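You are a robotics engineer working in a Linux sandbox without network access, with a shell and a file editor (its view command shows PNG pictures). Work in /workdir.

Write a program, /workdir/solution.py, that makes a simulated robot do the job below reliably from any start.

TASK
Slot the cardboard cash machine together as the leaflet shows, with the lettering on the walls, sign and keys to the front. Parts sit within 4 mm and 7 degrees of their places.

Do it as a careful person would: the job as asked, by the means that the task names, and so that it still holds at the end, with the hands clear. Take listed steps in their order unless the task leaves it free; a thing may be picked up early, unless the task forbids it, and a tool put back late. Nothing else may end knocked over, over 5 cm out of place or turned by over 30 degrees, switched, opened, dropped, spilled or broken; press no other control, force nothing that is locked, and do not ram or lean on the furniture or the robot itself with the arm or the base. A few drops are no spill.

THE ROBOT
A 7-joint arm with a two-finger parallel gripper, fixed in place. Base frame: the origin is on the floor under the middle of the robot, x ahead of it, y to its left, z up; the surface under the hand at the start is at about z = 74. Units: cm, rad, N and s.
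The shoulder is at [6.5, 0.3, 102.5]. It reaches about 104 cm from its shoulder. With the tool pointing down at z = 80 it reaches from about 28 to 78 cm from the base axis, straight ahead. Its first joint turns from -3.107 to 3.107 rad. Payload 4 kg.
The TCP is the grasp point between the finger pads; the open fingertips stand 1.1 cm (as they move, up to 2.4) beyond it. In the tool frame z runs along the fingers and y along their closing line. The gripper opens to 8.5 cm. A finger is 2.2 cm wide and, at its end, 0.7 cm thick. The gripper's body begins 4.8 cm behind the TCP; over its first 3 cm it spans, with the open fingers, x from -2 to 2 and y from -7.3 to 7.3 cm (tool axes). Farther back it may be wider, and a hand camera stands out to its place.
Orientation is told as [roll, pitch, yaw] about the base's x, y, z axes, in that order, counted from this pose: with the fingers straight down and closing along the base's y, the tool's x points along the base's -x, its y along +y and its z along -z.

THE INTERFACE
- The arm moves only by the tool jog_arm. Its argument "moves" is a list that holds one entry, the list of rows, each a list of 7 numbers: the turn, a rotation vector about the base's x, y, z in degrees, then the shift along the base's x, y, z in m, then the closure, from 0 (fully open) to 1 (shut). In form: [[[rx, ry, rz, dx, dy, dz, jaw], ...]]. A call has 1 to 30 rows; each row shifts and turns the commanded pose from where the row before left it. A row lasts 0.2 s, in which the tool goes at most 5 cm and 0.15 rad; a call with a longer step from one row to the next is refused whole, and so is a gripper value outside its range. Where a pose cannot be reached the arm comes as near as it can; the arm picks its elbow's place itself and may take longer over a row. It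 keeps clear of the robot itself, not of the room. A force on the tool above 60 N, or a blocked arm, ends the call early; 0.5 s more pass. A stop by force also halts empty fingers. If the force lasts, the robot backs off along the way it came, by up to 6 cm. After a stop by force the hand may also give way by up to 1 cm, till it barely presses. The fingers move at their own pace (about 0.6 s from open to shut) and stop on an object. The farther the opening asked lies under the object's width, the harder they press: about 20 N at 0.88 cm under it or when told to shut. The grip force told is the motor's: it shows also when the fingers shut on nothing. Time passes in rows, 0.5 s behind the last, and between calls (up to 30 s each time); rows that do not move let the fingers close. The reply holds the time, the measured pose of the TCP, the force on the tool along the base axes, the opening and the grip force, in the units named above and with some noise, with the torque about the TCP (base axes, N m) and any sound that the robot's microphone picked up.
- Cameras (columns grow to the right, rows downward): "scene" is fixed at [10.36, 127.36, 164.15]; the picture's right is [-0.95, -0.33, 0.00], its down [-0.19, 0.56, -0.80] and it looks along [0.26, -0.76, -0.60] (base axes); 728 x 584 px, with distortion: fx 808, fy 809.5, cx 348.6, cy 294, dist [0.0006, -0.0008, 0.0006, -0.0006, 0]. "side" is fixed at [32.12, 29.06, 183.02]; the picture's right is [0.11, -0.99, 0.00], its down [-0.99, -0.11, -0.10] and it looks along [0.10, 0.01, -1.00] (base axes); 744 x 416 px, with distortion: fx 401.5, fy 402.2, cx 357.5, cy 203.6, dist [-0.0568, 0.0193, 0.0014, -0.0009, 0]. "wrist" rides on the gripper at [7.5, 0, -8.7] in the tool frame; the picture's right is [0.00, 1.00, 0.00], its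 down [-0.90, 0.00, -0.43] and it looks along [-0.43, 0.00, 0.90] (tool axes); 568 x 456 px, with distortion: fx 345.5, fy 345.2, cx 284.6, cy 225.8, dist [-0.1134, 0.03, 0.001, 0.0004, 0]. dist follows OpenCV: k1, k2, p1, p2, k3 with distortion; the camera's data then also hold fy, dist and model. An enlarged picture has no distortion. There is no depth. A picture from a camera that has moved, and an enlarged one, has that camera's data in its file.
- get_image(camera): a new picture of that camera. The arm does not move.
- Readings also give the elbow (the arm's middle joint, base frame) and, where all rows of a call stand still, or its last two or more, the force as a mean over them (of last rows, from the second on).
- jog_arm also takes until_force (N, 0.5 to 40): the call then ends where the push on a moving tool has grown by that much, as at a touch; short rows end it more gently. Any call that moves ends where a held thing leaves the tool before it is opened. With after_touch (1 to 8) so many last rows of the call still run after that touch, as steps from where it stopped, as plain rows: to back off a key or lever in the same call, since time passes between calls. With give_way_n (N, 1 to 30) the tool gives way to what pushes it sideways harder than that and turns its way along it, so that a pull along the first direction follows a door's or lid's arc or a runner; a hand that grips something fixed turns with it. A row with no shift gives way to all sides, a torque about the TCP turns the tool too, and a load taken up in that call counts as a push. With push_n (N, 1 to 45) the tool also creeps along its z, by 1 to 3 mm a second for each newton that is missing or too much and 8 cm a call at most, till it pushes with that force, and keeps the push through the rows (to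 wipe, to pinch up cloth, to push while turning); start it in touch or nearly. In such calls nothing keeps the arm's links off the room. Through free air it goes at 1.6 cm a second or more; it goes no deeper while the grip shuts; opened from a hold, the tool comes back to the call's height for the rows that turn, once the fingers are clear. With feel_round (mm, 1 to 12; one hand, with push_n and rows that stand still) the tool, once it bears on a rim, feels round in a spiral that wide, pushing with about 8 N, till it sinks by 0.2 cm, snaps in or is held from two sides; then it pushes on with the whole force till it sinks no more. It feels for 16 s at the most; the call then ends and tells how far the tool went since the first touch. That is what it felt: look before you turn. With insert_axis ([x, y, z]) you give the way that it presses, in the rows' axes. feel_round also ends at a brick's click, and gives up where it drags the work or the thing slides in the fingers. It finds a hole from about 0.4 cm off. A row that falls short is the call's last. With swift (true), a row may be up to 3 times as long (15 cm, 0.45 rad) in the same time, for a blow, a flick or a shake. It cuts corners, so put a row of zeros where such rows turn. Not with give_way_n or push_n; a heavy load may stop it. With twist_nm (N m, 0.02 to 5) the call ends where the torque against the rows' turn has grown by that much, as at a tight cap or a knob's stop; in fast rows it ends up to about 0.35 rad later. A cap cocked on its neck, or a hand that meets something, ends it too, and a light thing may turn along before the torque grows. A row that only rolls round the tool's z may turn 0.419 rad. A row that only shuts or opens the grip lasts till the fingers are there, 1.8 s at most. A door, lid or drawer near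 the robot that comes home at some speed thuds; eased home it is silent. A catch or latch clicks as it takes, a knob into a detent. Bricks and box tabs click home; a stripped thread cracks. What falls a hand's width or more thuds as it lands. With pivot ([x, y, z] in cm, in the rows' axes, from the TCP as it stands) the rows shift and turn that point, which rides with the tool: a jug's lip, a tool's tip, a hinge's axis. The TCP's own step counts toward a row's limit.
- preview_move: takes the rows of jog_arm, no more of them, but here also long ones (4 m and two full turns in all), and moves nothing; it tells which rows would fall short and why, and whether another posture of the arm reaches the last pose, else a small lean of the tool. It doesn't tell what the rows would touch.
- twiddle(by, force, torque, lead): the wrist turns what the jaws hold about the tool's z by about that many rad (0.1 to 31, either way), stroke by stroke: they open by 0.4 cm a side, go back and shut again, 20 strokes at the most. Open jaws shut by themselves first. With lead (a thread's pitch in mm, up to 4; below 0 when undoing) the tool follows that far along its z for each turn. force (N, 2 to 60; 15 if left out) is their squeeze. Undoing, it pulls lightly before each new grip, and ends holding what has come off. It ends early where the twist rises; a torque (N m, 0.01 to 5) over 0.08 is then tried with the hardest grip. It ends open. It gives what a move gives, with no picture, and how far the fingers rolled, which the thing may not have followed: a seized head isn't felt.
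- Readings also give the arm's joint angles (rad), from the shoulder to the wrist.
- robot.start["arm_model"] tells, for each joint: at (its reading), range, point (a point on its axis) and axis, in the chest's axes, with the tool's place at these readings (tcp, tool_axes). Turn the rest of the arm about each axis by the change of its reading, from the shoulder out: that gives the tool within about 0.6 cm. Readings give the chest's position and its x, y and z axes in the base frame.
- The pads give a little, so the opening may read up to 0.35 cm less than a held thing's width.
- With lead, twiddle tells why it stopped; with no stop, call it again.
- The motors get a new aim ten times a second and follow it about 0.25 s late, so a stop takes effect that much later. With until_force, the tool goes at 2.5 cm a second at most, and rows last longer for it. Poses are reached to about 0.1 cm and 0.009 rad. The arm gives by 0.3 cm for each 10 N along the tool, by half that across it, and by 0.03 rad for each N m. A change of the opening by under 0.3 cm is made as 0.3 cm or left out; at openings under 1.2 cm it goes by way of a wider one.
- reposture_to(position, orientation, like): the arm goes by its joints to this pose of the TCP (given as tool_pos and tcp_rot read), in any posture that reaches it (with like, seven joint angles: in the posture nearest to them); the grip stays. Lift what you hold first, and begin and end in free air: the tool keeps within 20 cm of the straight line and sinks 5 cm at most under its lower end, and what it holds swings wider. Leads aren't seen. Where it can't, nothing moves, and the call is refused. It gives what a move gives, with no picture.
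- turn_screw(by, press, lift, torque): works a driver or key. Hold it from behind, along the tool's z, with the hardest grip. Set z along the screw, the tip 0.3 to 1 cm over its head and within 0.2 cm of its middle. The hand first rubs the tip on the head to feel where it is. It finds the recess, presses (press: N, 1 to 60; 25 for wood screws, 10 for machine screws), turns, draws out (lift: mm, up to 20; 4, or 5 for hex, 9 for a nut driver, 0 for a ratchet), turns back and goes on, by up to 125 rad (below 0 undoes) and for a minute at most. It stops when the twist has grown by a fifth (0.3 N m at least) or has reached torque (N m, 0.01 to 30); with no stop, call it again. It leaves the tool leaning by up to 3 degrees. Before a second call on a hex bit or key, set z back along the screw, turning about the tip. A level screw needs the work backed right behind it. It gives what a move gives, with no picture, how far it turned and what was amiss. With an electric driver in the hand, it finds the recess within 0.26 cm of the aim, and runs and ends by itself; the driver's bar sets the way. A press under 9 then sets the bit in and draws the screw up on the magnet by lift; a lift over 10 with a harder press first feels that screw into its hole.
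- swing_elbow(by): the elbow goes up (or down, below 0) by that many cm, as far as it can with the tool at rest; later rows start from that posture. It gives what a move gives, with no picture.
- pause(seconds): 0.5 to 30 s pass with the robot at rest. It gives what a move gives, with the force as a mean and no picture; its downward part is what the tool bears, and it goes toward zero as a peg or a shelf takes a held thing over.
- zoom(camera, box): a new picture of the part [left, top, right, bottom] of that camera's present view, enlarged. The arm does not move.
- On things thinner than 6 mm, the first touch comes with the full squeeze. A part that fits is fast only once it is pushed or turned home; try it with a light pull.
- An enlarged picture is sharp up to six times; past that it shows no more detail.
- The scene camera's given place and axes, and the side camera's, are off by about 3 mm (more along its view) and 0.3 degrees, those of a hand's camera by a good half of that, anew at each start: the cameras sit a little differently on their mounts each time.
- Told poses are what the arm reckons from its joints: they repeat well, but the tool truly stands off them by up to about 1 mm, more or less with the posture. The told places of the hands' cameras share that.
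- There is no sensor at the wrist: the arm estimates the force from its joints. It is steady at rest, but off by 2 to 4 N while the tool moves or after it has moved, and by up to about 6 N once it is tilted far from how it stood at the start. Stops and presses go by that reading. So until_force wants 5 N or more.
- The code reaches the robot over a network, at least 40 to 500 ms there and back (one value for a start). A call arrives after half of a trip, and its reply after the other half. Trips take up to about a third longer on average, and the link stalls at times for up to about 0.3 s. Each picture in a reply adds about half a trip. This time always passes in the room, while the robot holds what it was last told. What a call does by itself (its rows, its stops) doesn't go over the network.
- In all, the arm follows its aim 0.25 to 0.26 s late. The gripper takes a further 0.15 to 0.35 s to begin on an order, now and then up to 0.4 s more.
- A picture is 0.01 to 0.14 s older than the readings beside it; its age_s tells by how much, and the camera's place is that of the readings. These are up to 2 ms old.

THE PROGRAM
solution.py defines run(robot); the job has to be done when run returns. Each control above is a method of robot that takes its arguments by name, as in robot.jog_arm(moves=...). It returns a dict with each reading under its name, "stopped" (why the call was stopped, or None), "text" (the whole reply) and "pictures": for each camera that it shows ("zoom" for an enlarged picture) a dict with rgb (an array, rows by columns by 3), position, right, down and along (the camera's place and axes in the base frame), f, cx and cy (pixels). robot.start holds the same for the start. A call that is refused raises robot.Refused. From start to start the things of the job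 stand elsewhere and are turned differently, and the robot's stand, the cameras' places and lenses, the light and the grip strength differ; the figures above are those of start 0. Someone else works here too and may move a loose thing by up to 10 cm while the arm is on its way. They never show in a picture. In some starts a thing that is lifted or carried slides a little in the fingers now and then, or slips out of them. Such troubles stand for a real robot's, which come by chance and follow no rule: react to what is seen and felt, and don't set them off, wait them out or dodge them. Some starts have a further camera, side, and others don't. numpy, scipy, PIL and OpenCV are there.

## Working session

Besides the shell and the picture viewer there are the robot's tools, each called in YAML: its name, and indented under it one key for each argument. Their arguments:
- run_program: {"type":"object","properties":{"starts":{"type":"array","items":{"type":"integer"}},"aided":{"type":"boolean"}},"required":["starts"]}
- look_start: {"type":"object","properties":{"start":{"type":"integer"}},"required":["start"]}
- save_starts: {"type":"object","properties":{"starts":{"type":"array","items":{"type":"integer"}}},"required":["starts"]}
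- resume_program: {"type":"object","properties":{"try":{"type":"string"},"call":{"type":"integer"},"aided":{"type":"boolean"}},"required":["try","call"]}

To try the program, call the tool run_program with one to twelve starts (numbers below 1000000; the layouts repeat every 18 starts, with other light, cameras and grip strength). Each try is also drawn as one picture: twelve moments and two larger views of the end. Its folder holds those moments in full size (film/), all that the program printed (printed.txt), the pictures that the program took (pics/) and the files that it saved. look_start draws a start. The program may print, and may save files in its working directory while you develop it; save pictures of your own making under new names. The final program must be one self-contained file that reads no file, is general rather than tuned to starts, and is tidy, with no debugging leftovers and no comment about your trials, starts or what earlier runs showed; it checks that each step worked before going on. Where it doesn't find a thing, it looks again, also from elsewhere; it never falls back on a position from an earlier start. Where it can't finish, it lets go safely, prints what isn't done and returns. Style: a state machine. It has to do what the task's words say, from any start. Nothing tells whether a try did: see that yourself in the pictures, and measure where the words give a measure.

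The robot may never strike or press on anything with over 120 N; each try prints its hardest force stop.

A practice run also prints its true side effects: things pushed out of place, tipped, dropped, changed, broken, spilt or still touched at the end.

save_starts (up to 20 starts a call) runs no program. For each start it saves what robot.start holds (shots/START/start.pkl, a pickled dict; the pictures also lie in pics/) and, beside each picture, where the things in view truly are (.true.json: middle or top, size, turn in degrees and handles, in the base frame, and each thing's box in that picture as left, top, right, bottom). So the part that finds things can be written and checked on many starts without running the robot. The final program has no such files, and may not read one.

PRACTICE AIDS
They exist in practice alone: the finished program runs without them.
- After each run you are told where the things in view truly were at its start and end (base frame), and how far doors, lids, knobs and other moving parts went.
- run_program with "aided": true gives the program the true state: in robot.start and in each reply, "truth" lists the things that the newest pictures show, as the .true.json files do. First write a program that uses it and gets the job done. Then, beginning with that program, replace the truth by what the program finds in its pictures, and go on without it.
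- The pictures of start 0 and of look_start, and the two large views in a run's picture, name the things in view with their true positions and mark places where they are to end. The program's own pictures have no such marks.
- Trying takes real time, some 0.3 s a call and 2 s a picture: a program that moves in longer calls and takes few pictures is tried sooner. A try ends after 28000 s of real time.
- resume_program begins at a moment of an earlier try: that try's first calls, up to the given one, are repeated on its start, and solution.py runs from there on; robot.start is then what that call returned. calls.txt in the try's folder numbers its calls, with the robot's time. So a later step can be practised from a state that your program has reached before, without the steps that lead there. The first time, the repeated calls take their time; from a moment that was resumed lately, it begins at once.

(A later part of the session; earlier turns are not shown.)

View /workdir/v/m1.png

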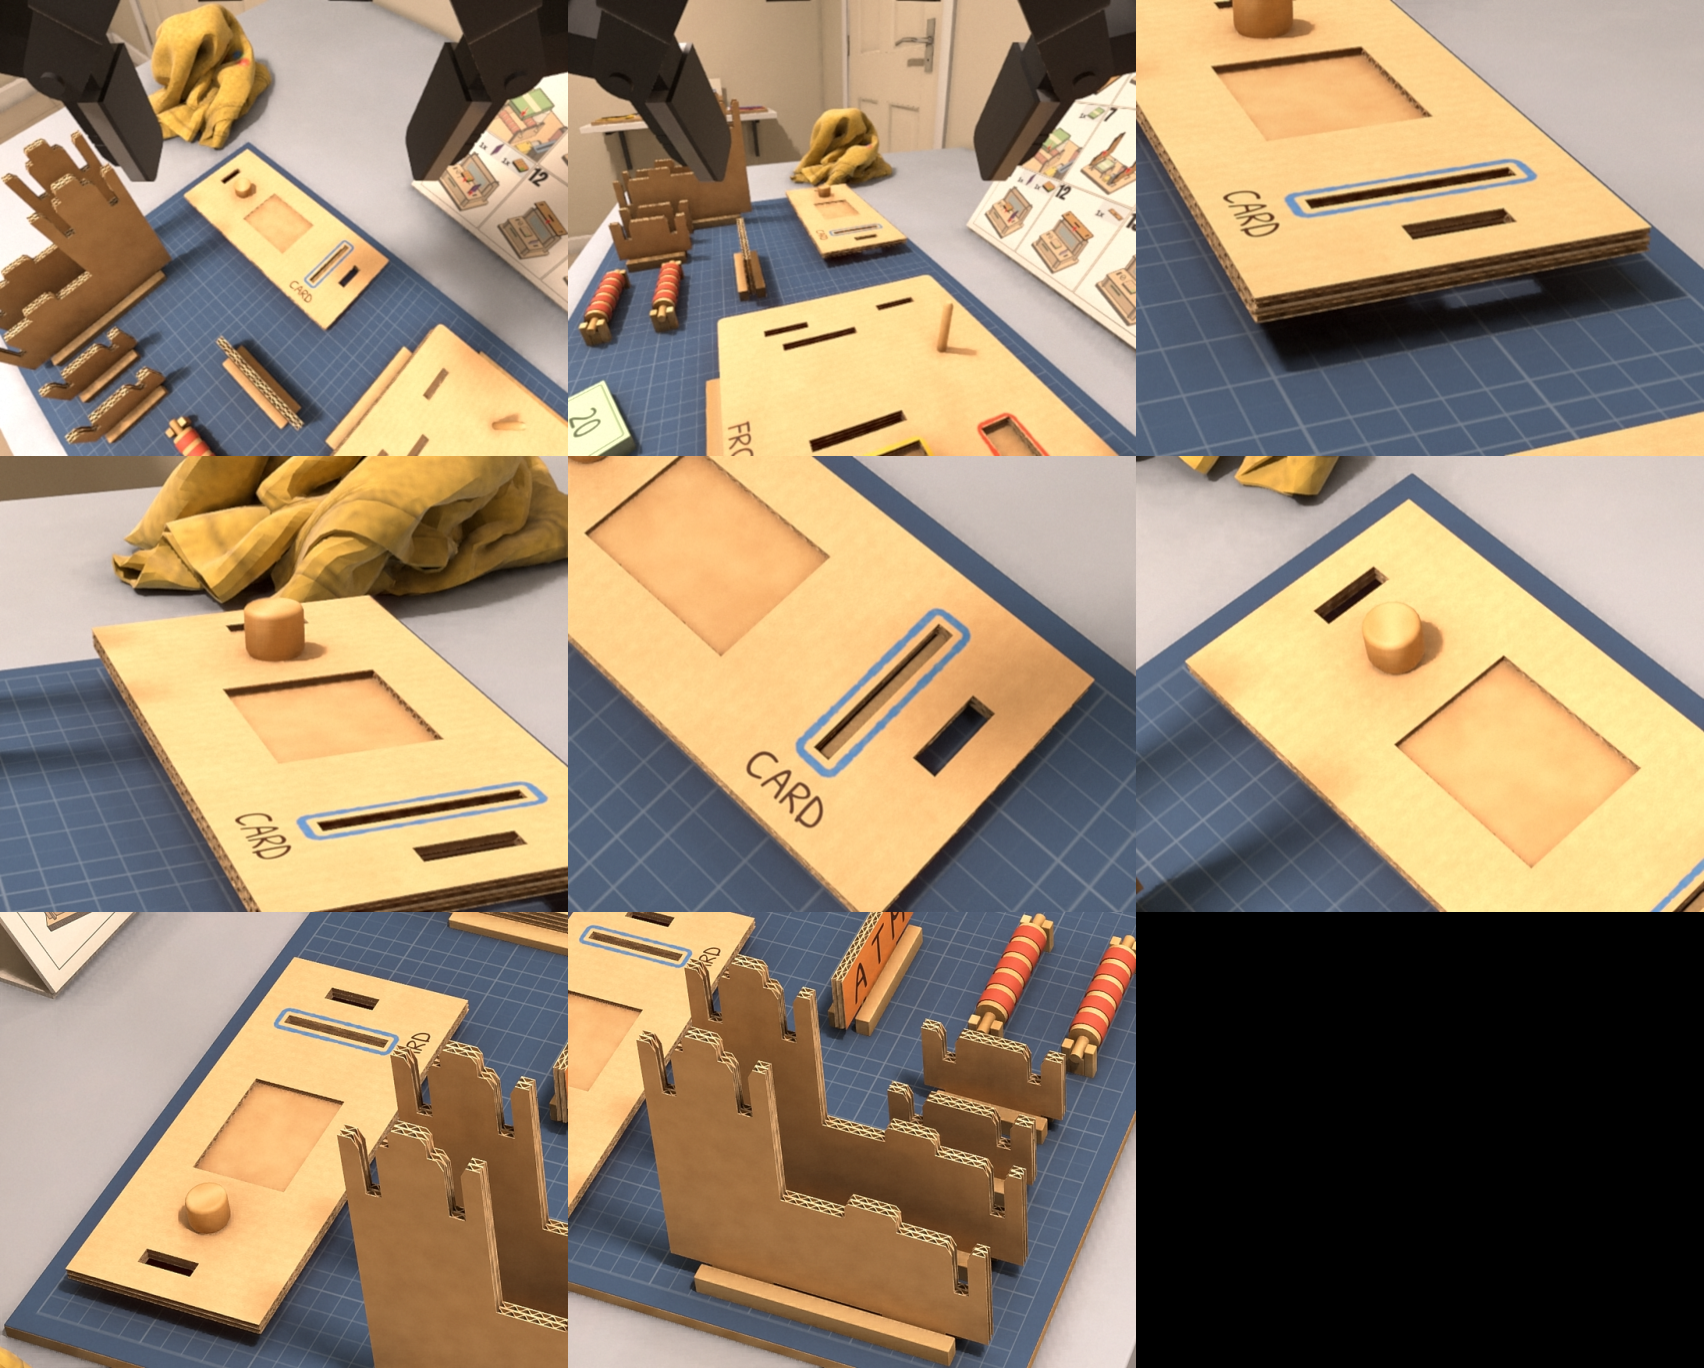

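View /workdir/v/m2.png

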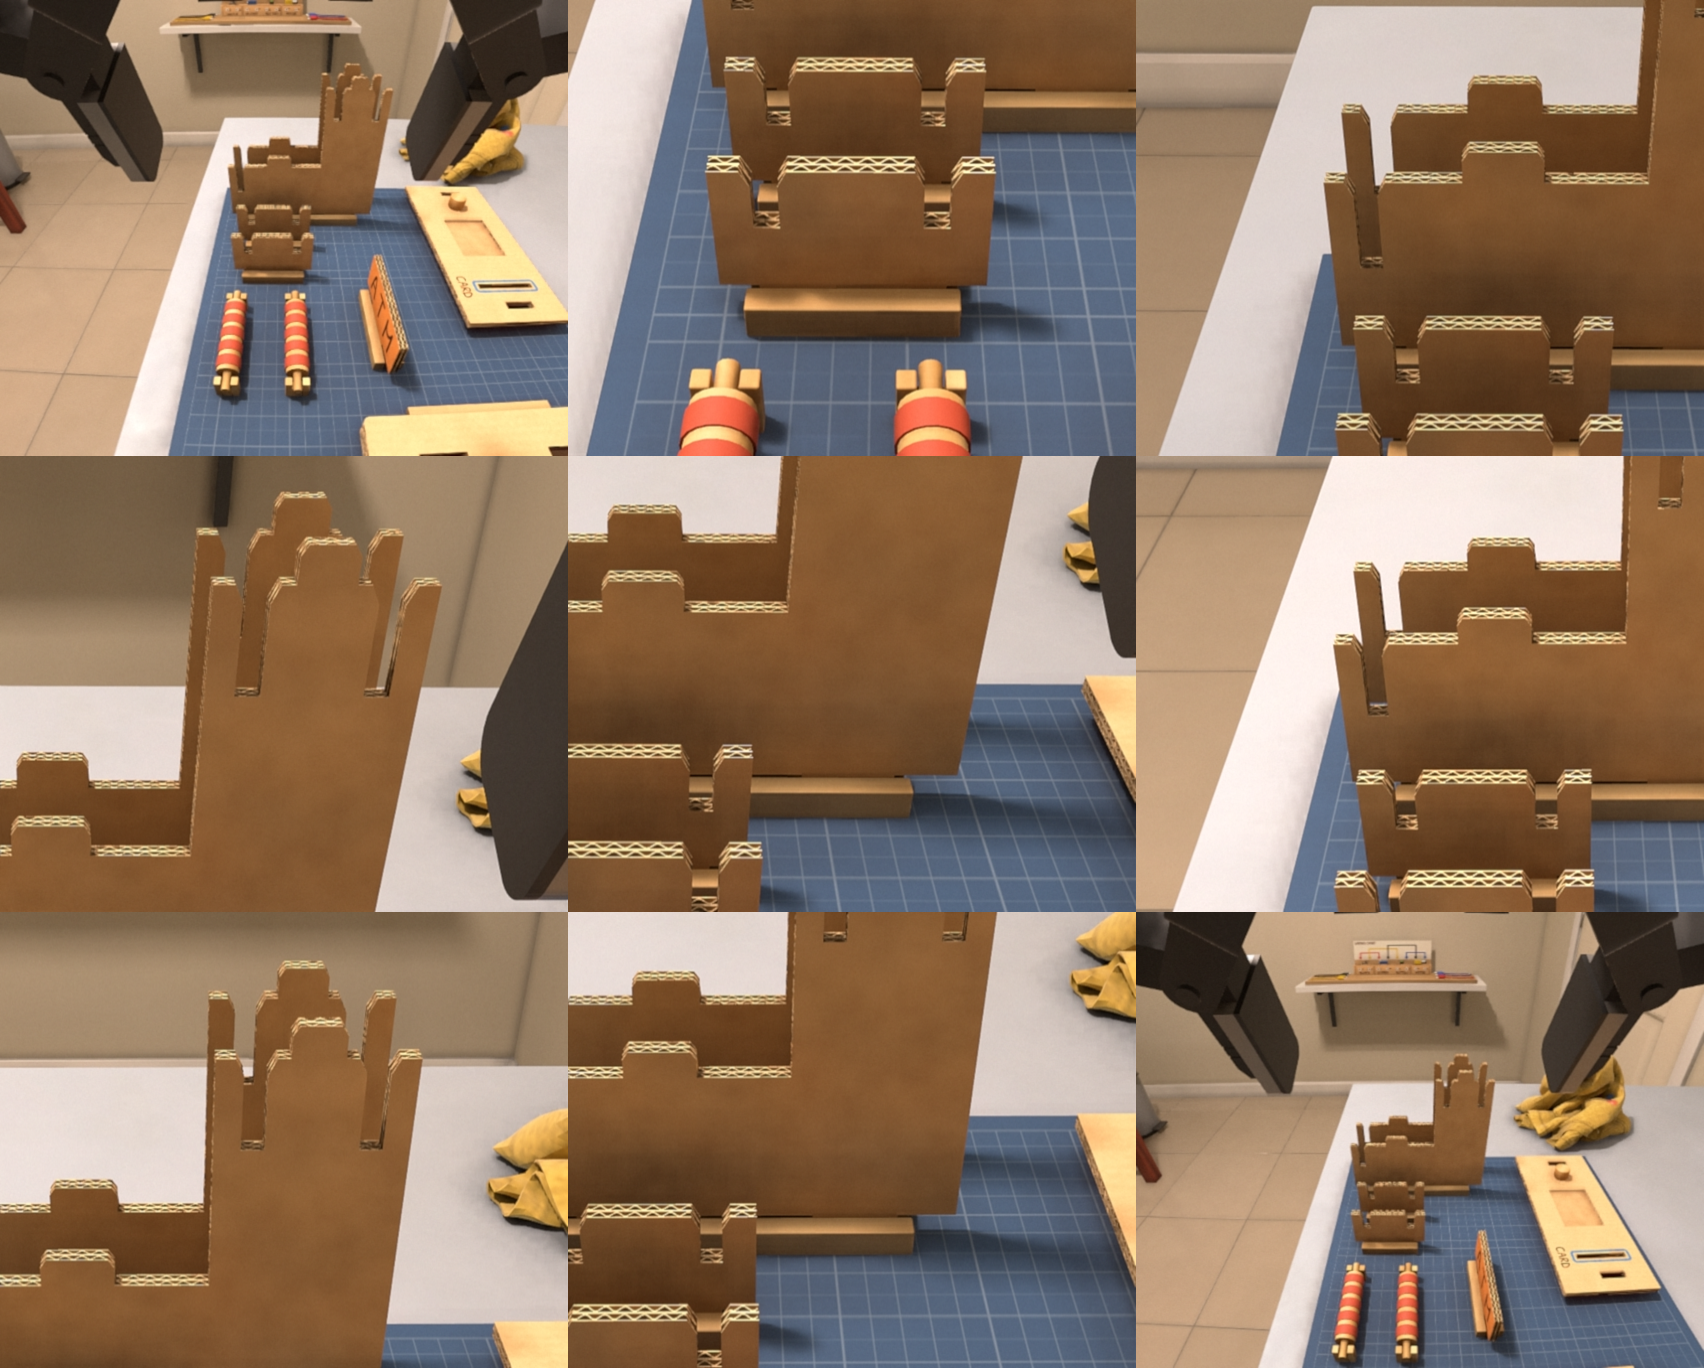

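View /workdir/v/m3.png

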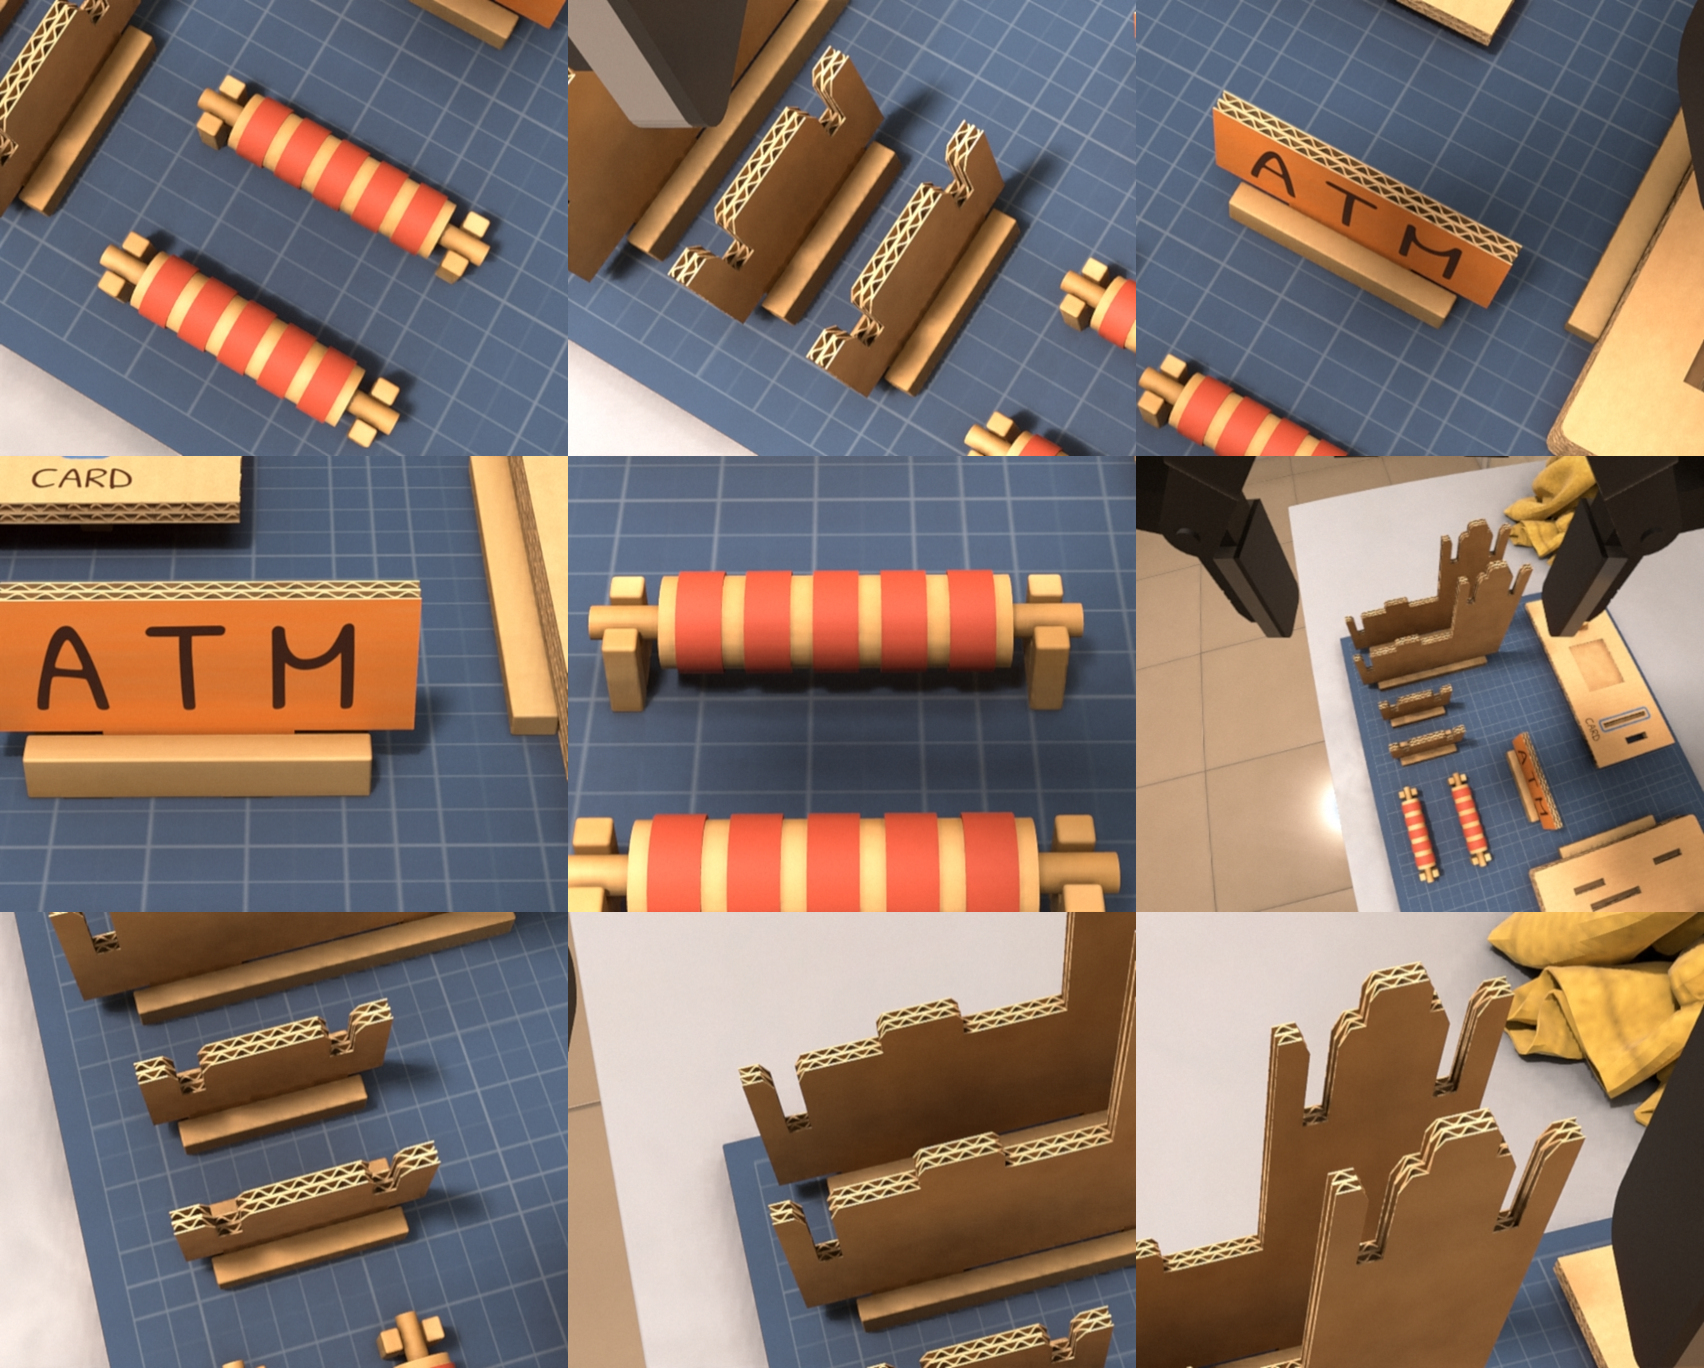

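View /workdir/v/m4.png

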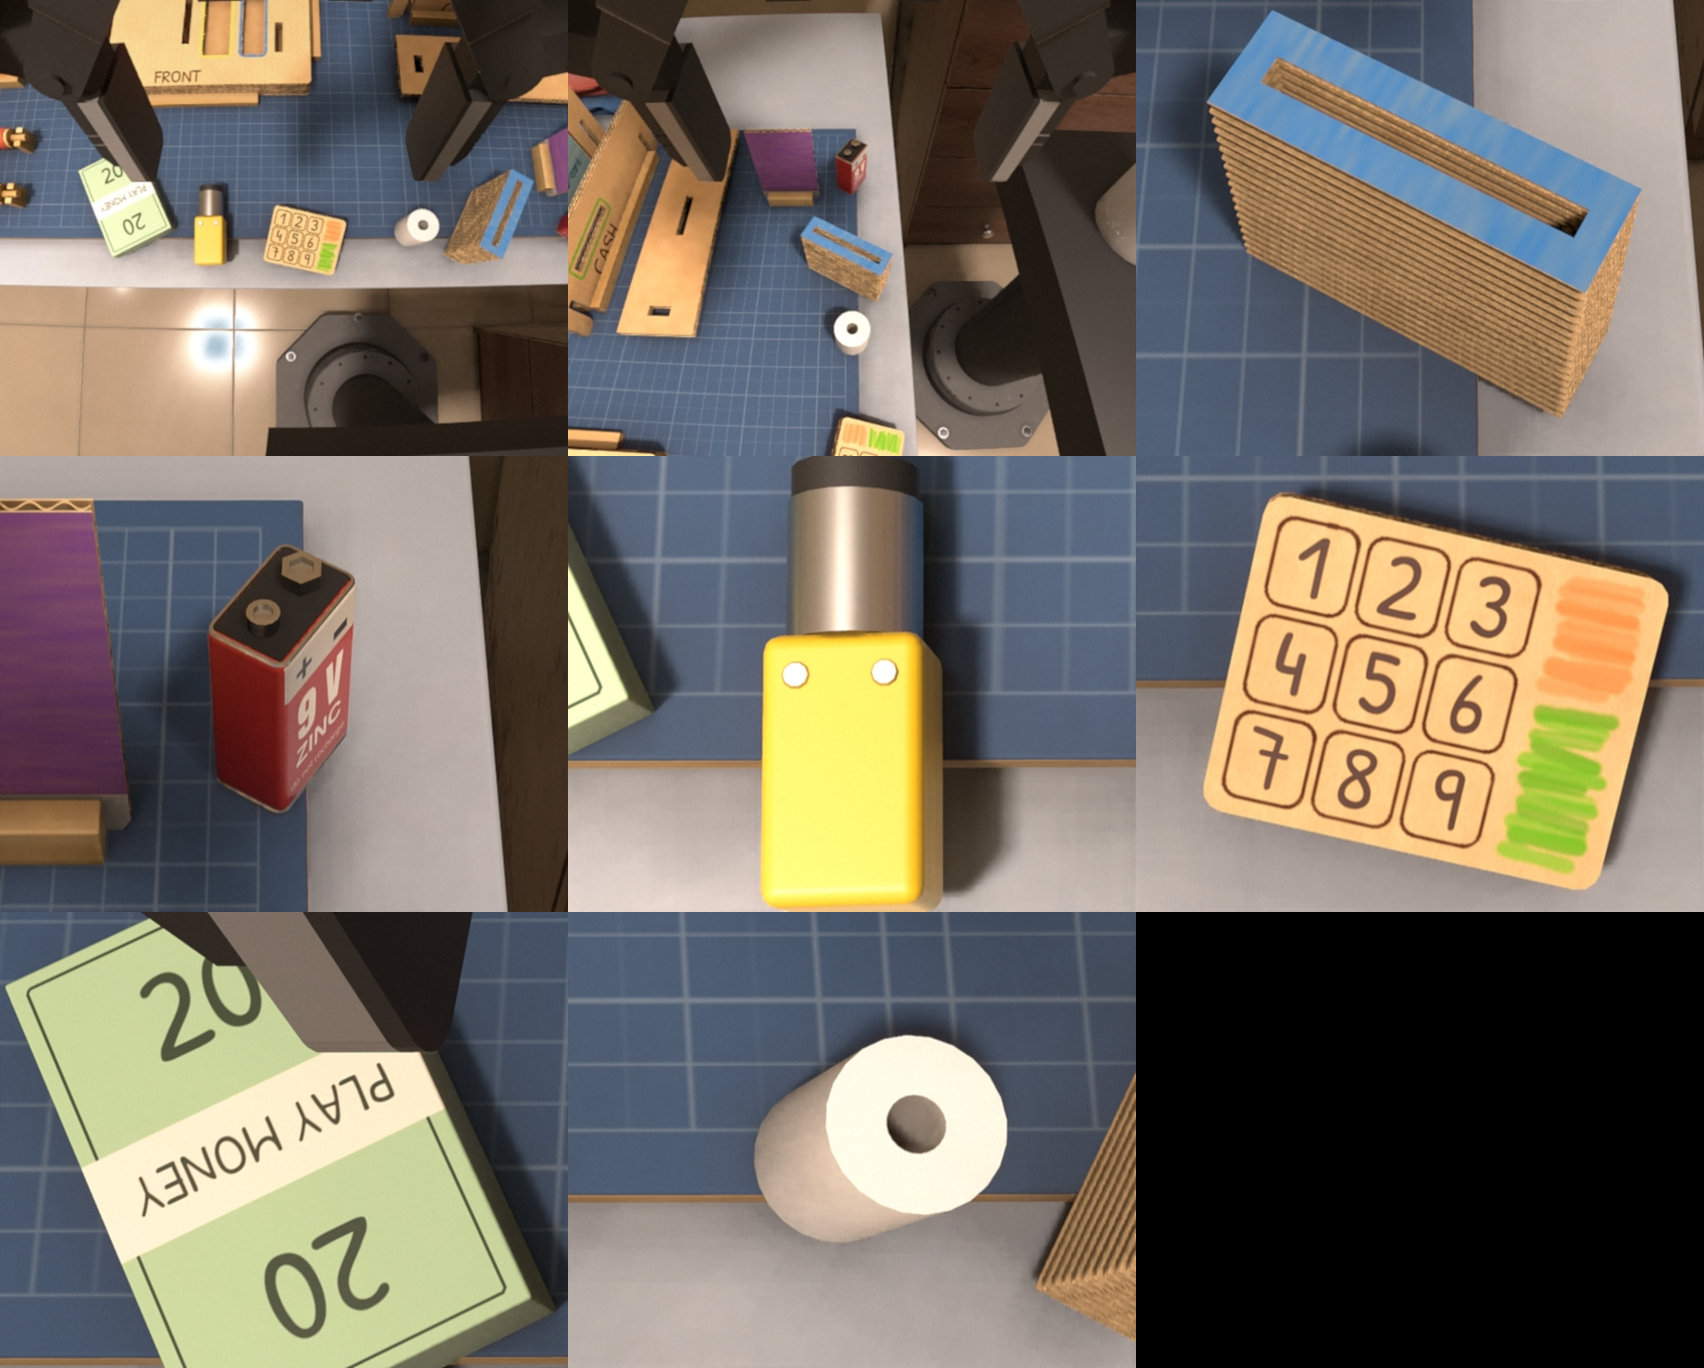

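```bash
cd /workdir; cat > ba.py <<'E'
# camera mount calibration for start 0 from feature matches
import pickle,glob,numpy as np,cv2,itertools
from scipy.spatial.transform import Rotation as Rot
from scipy.optimize import least_squares
fs=[f for f in sorted(glob.glob('runs/005*/*.pkl')+glob.glob('runs/006*/*.pkl')) if 'sc_' not in f and '_z' in f]
pics=[pickle.load(open(f,'rb')) for f in fs]
sift=cv2.SIFT_create(contrastThreshold=0.02)
F=[sift.detectAndCompute(cv2.cvtColor(p['rgb'],cv2.COLOR_RGB2GRAY),None) for p in pics]
def C(p): 
    M=np.array([p['right'],p['down'],p['along']]).T; u,_,v=np.linalg.svd(M); return u@v
def rays(p,uv): 
    d=np.c_[(uv[:,0]-p['cx'])/p['f'],(uv[:,1]-p['cy'])/p['f'],np.ones(len(uv))]; return d/np.linalg.norm(d,axis=1)[:,None]
print({k:v for k,v in pics[0].items() if k!='rgb'})
print({k:v for k,v in pickle.load(open(fs[0].replace('_z0',''),'rb')).items() if k!='rgb'})
E
python3 ba.py
cat > ortho.py <<'E'
import pickle,glob,numpy as np,cv2
from lib0 import project
def load(n):
    r,n=n.split('/'); return pickle.load(open(glob.glob(f'runs/{r}*/{n}.pkl')[0],'rb'))
def ortho(pics,o,u,v,ur,vr,s=40,grid=True,proj=project):
    U,V=np.meshgrid(np.arange(ur[0],ur[1],1/s),np.arange(vr[1],vr[0],-1/s))
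    P=np.array(o,float)+U[...,None]*np.array(u,float)+V[...,None]*np.array(v,float)
    out=np.zeros(U.shape+(3,),np.uint8)
    for p in pics:
        uv=proj(p,P).astype(np.float32); h,w=p['rgb'].shape[:2]
        m=(uv[...,0]>0)&(uv[...,0]<w-1)&(uv[...,1]>0)&(uv[...,1]<h-1)
        out[m]=cv2.remap(p['rgb'],uv[...,0],uv[...,1],cv2.INTER_CUBIC)[m]
    out=np.ascontiguousarray(out[...,::-1])
    if grid:
        g=out.copy()
        for a in range(int(np.ceil(ur[0])),int(ur[1])+1):
            x=int(round((a-ur[0])*s)); cv2.line(g,(x,0),(x,out.shape[0]),(255,255,0),1); cv2.putText(out,str(a),(x+2,12),0,.45,(0,255,0),1);cv2.putText(g,str(a),(x+2,12),0,.45,(0,255,0),1)
        for a in range(int(np.ceil(vr[0])),int(vr[1])+1):
            y=int(round((vr[1]-a)*s)); cv2.line(g,(0,y),(out.shape[1],y),(255,255,0),1); cv2.putText(out,str(a),(2,y-2),0,.45,(0,255,0),1);cv2.putText(g,str(a),(2,y-2),0,.45,(0,255,0),1)
        out=cv2.addWeighted(out,.6,g,.4,0)
    return out
E
python3 -c "
from ortho import *
ps=[load('005/base_z%d'%i) for i in range(5)]
cv2.imwrite('v/o.png',ortho(ps,[0,0,76.55],[0,-1,0],[1,0,0],(-42,-15),(45,68),50))
"
```

```text
{'position': array([ 53.4 ,  27.9 , 111.61]), 'right': array([ 1.9e-03,  1.0e+00, -1.0e-04]), 'down': array([ 0.9869, -0.0018,  0.161 ]), 'along': array([ 1.610e-01, -4.000e-04, -9.869e-01]), 'f': 1207.4, 'cx': 282.6, 'cy': 304.3, 'age_s': 0.035}
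{'position': array([ 53.4 ,  27.9 , 111.62]), 'right': array([1.9e-03, 1.0e+00, 1.0e-04]), 'down': array([ 0.9869, -0.0019,  0.1609]), 'along': array([ 1.609e-01, -2.000e-04, -9.869e-01]), 'f': 345.5, 'cx': 284.6, 'cy': 225.8, 'fy': 345.2, 'dist': array([-0.1134,  0.03  ,  0.001 ,  0.0004,  0.    ]), 'model': 'radial', 'age_s': 0.025}
```

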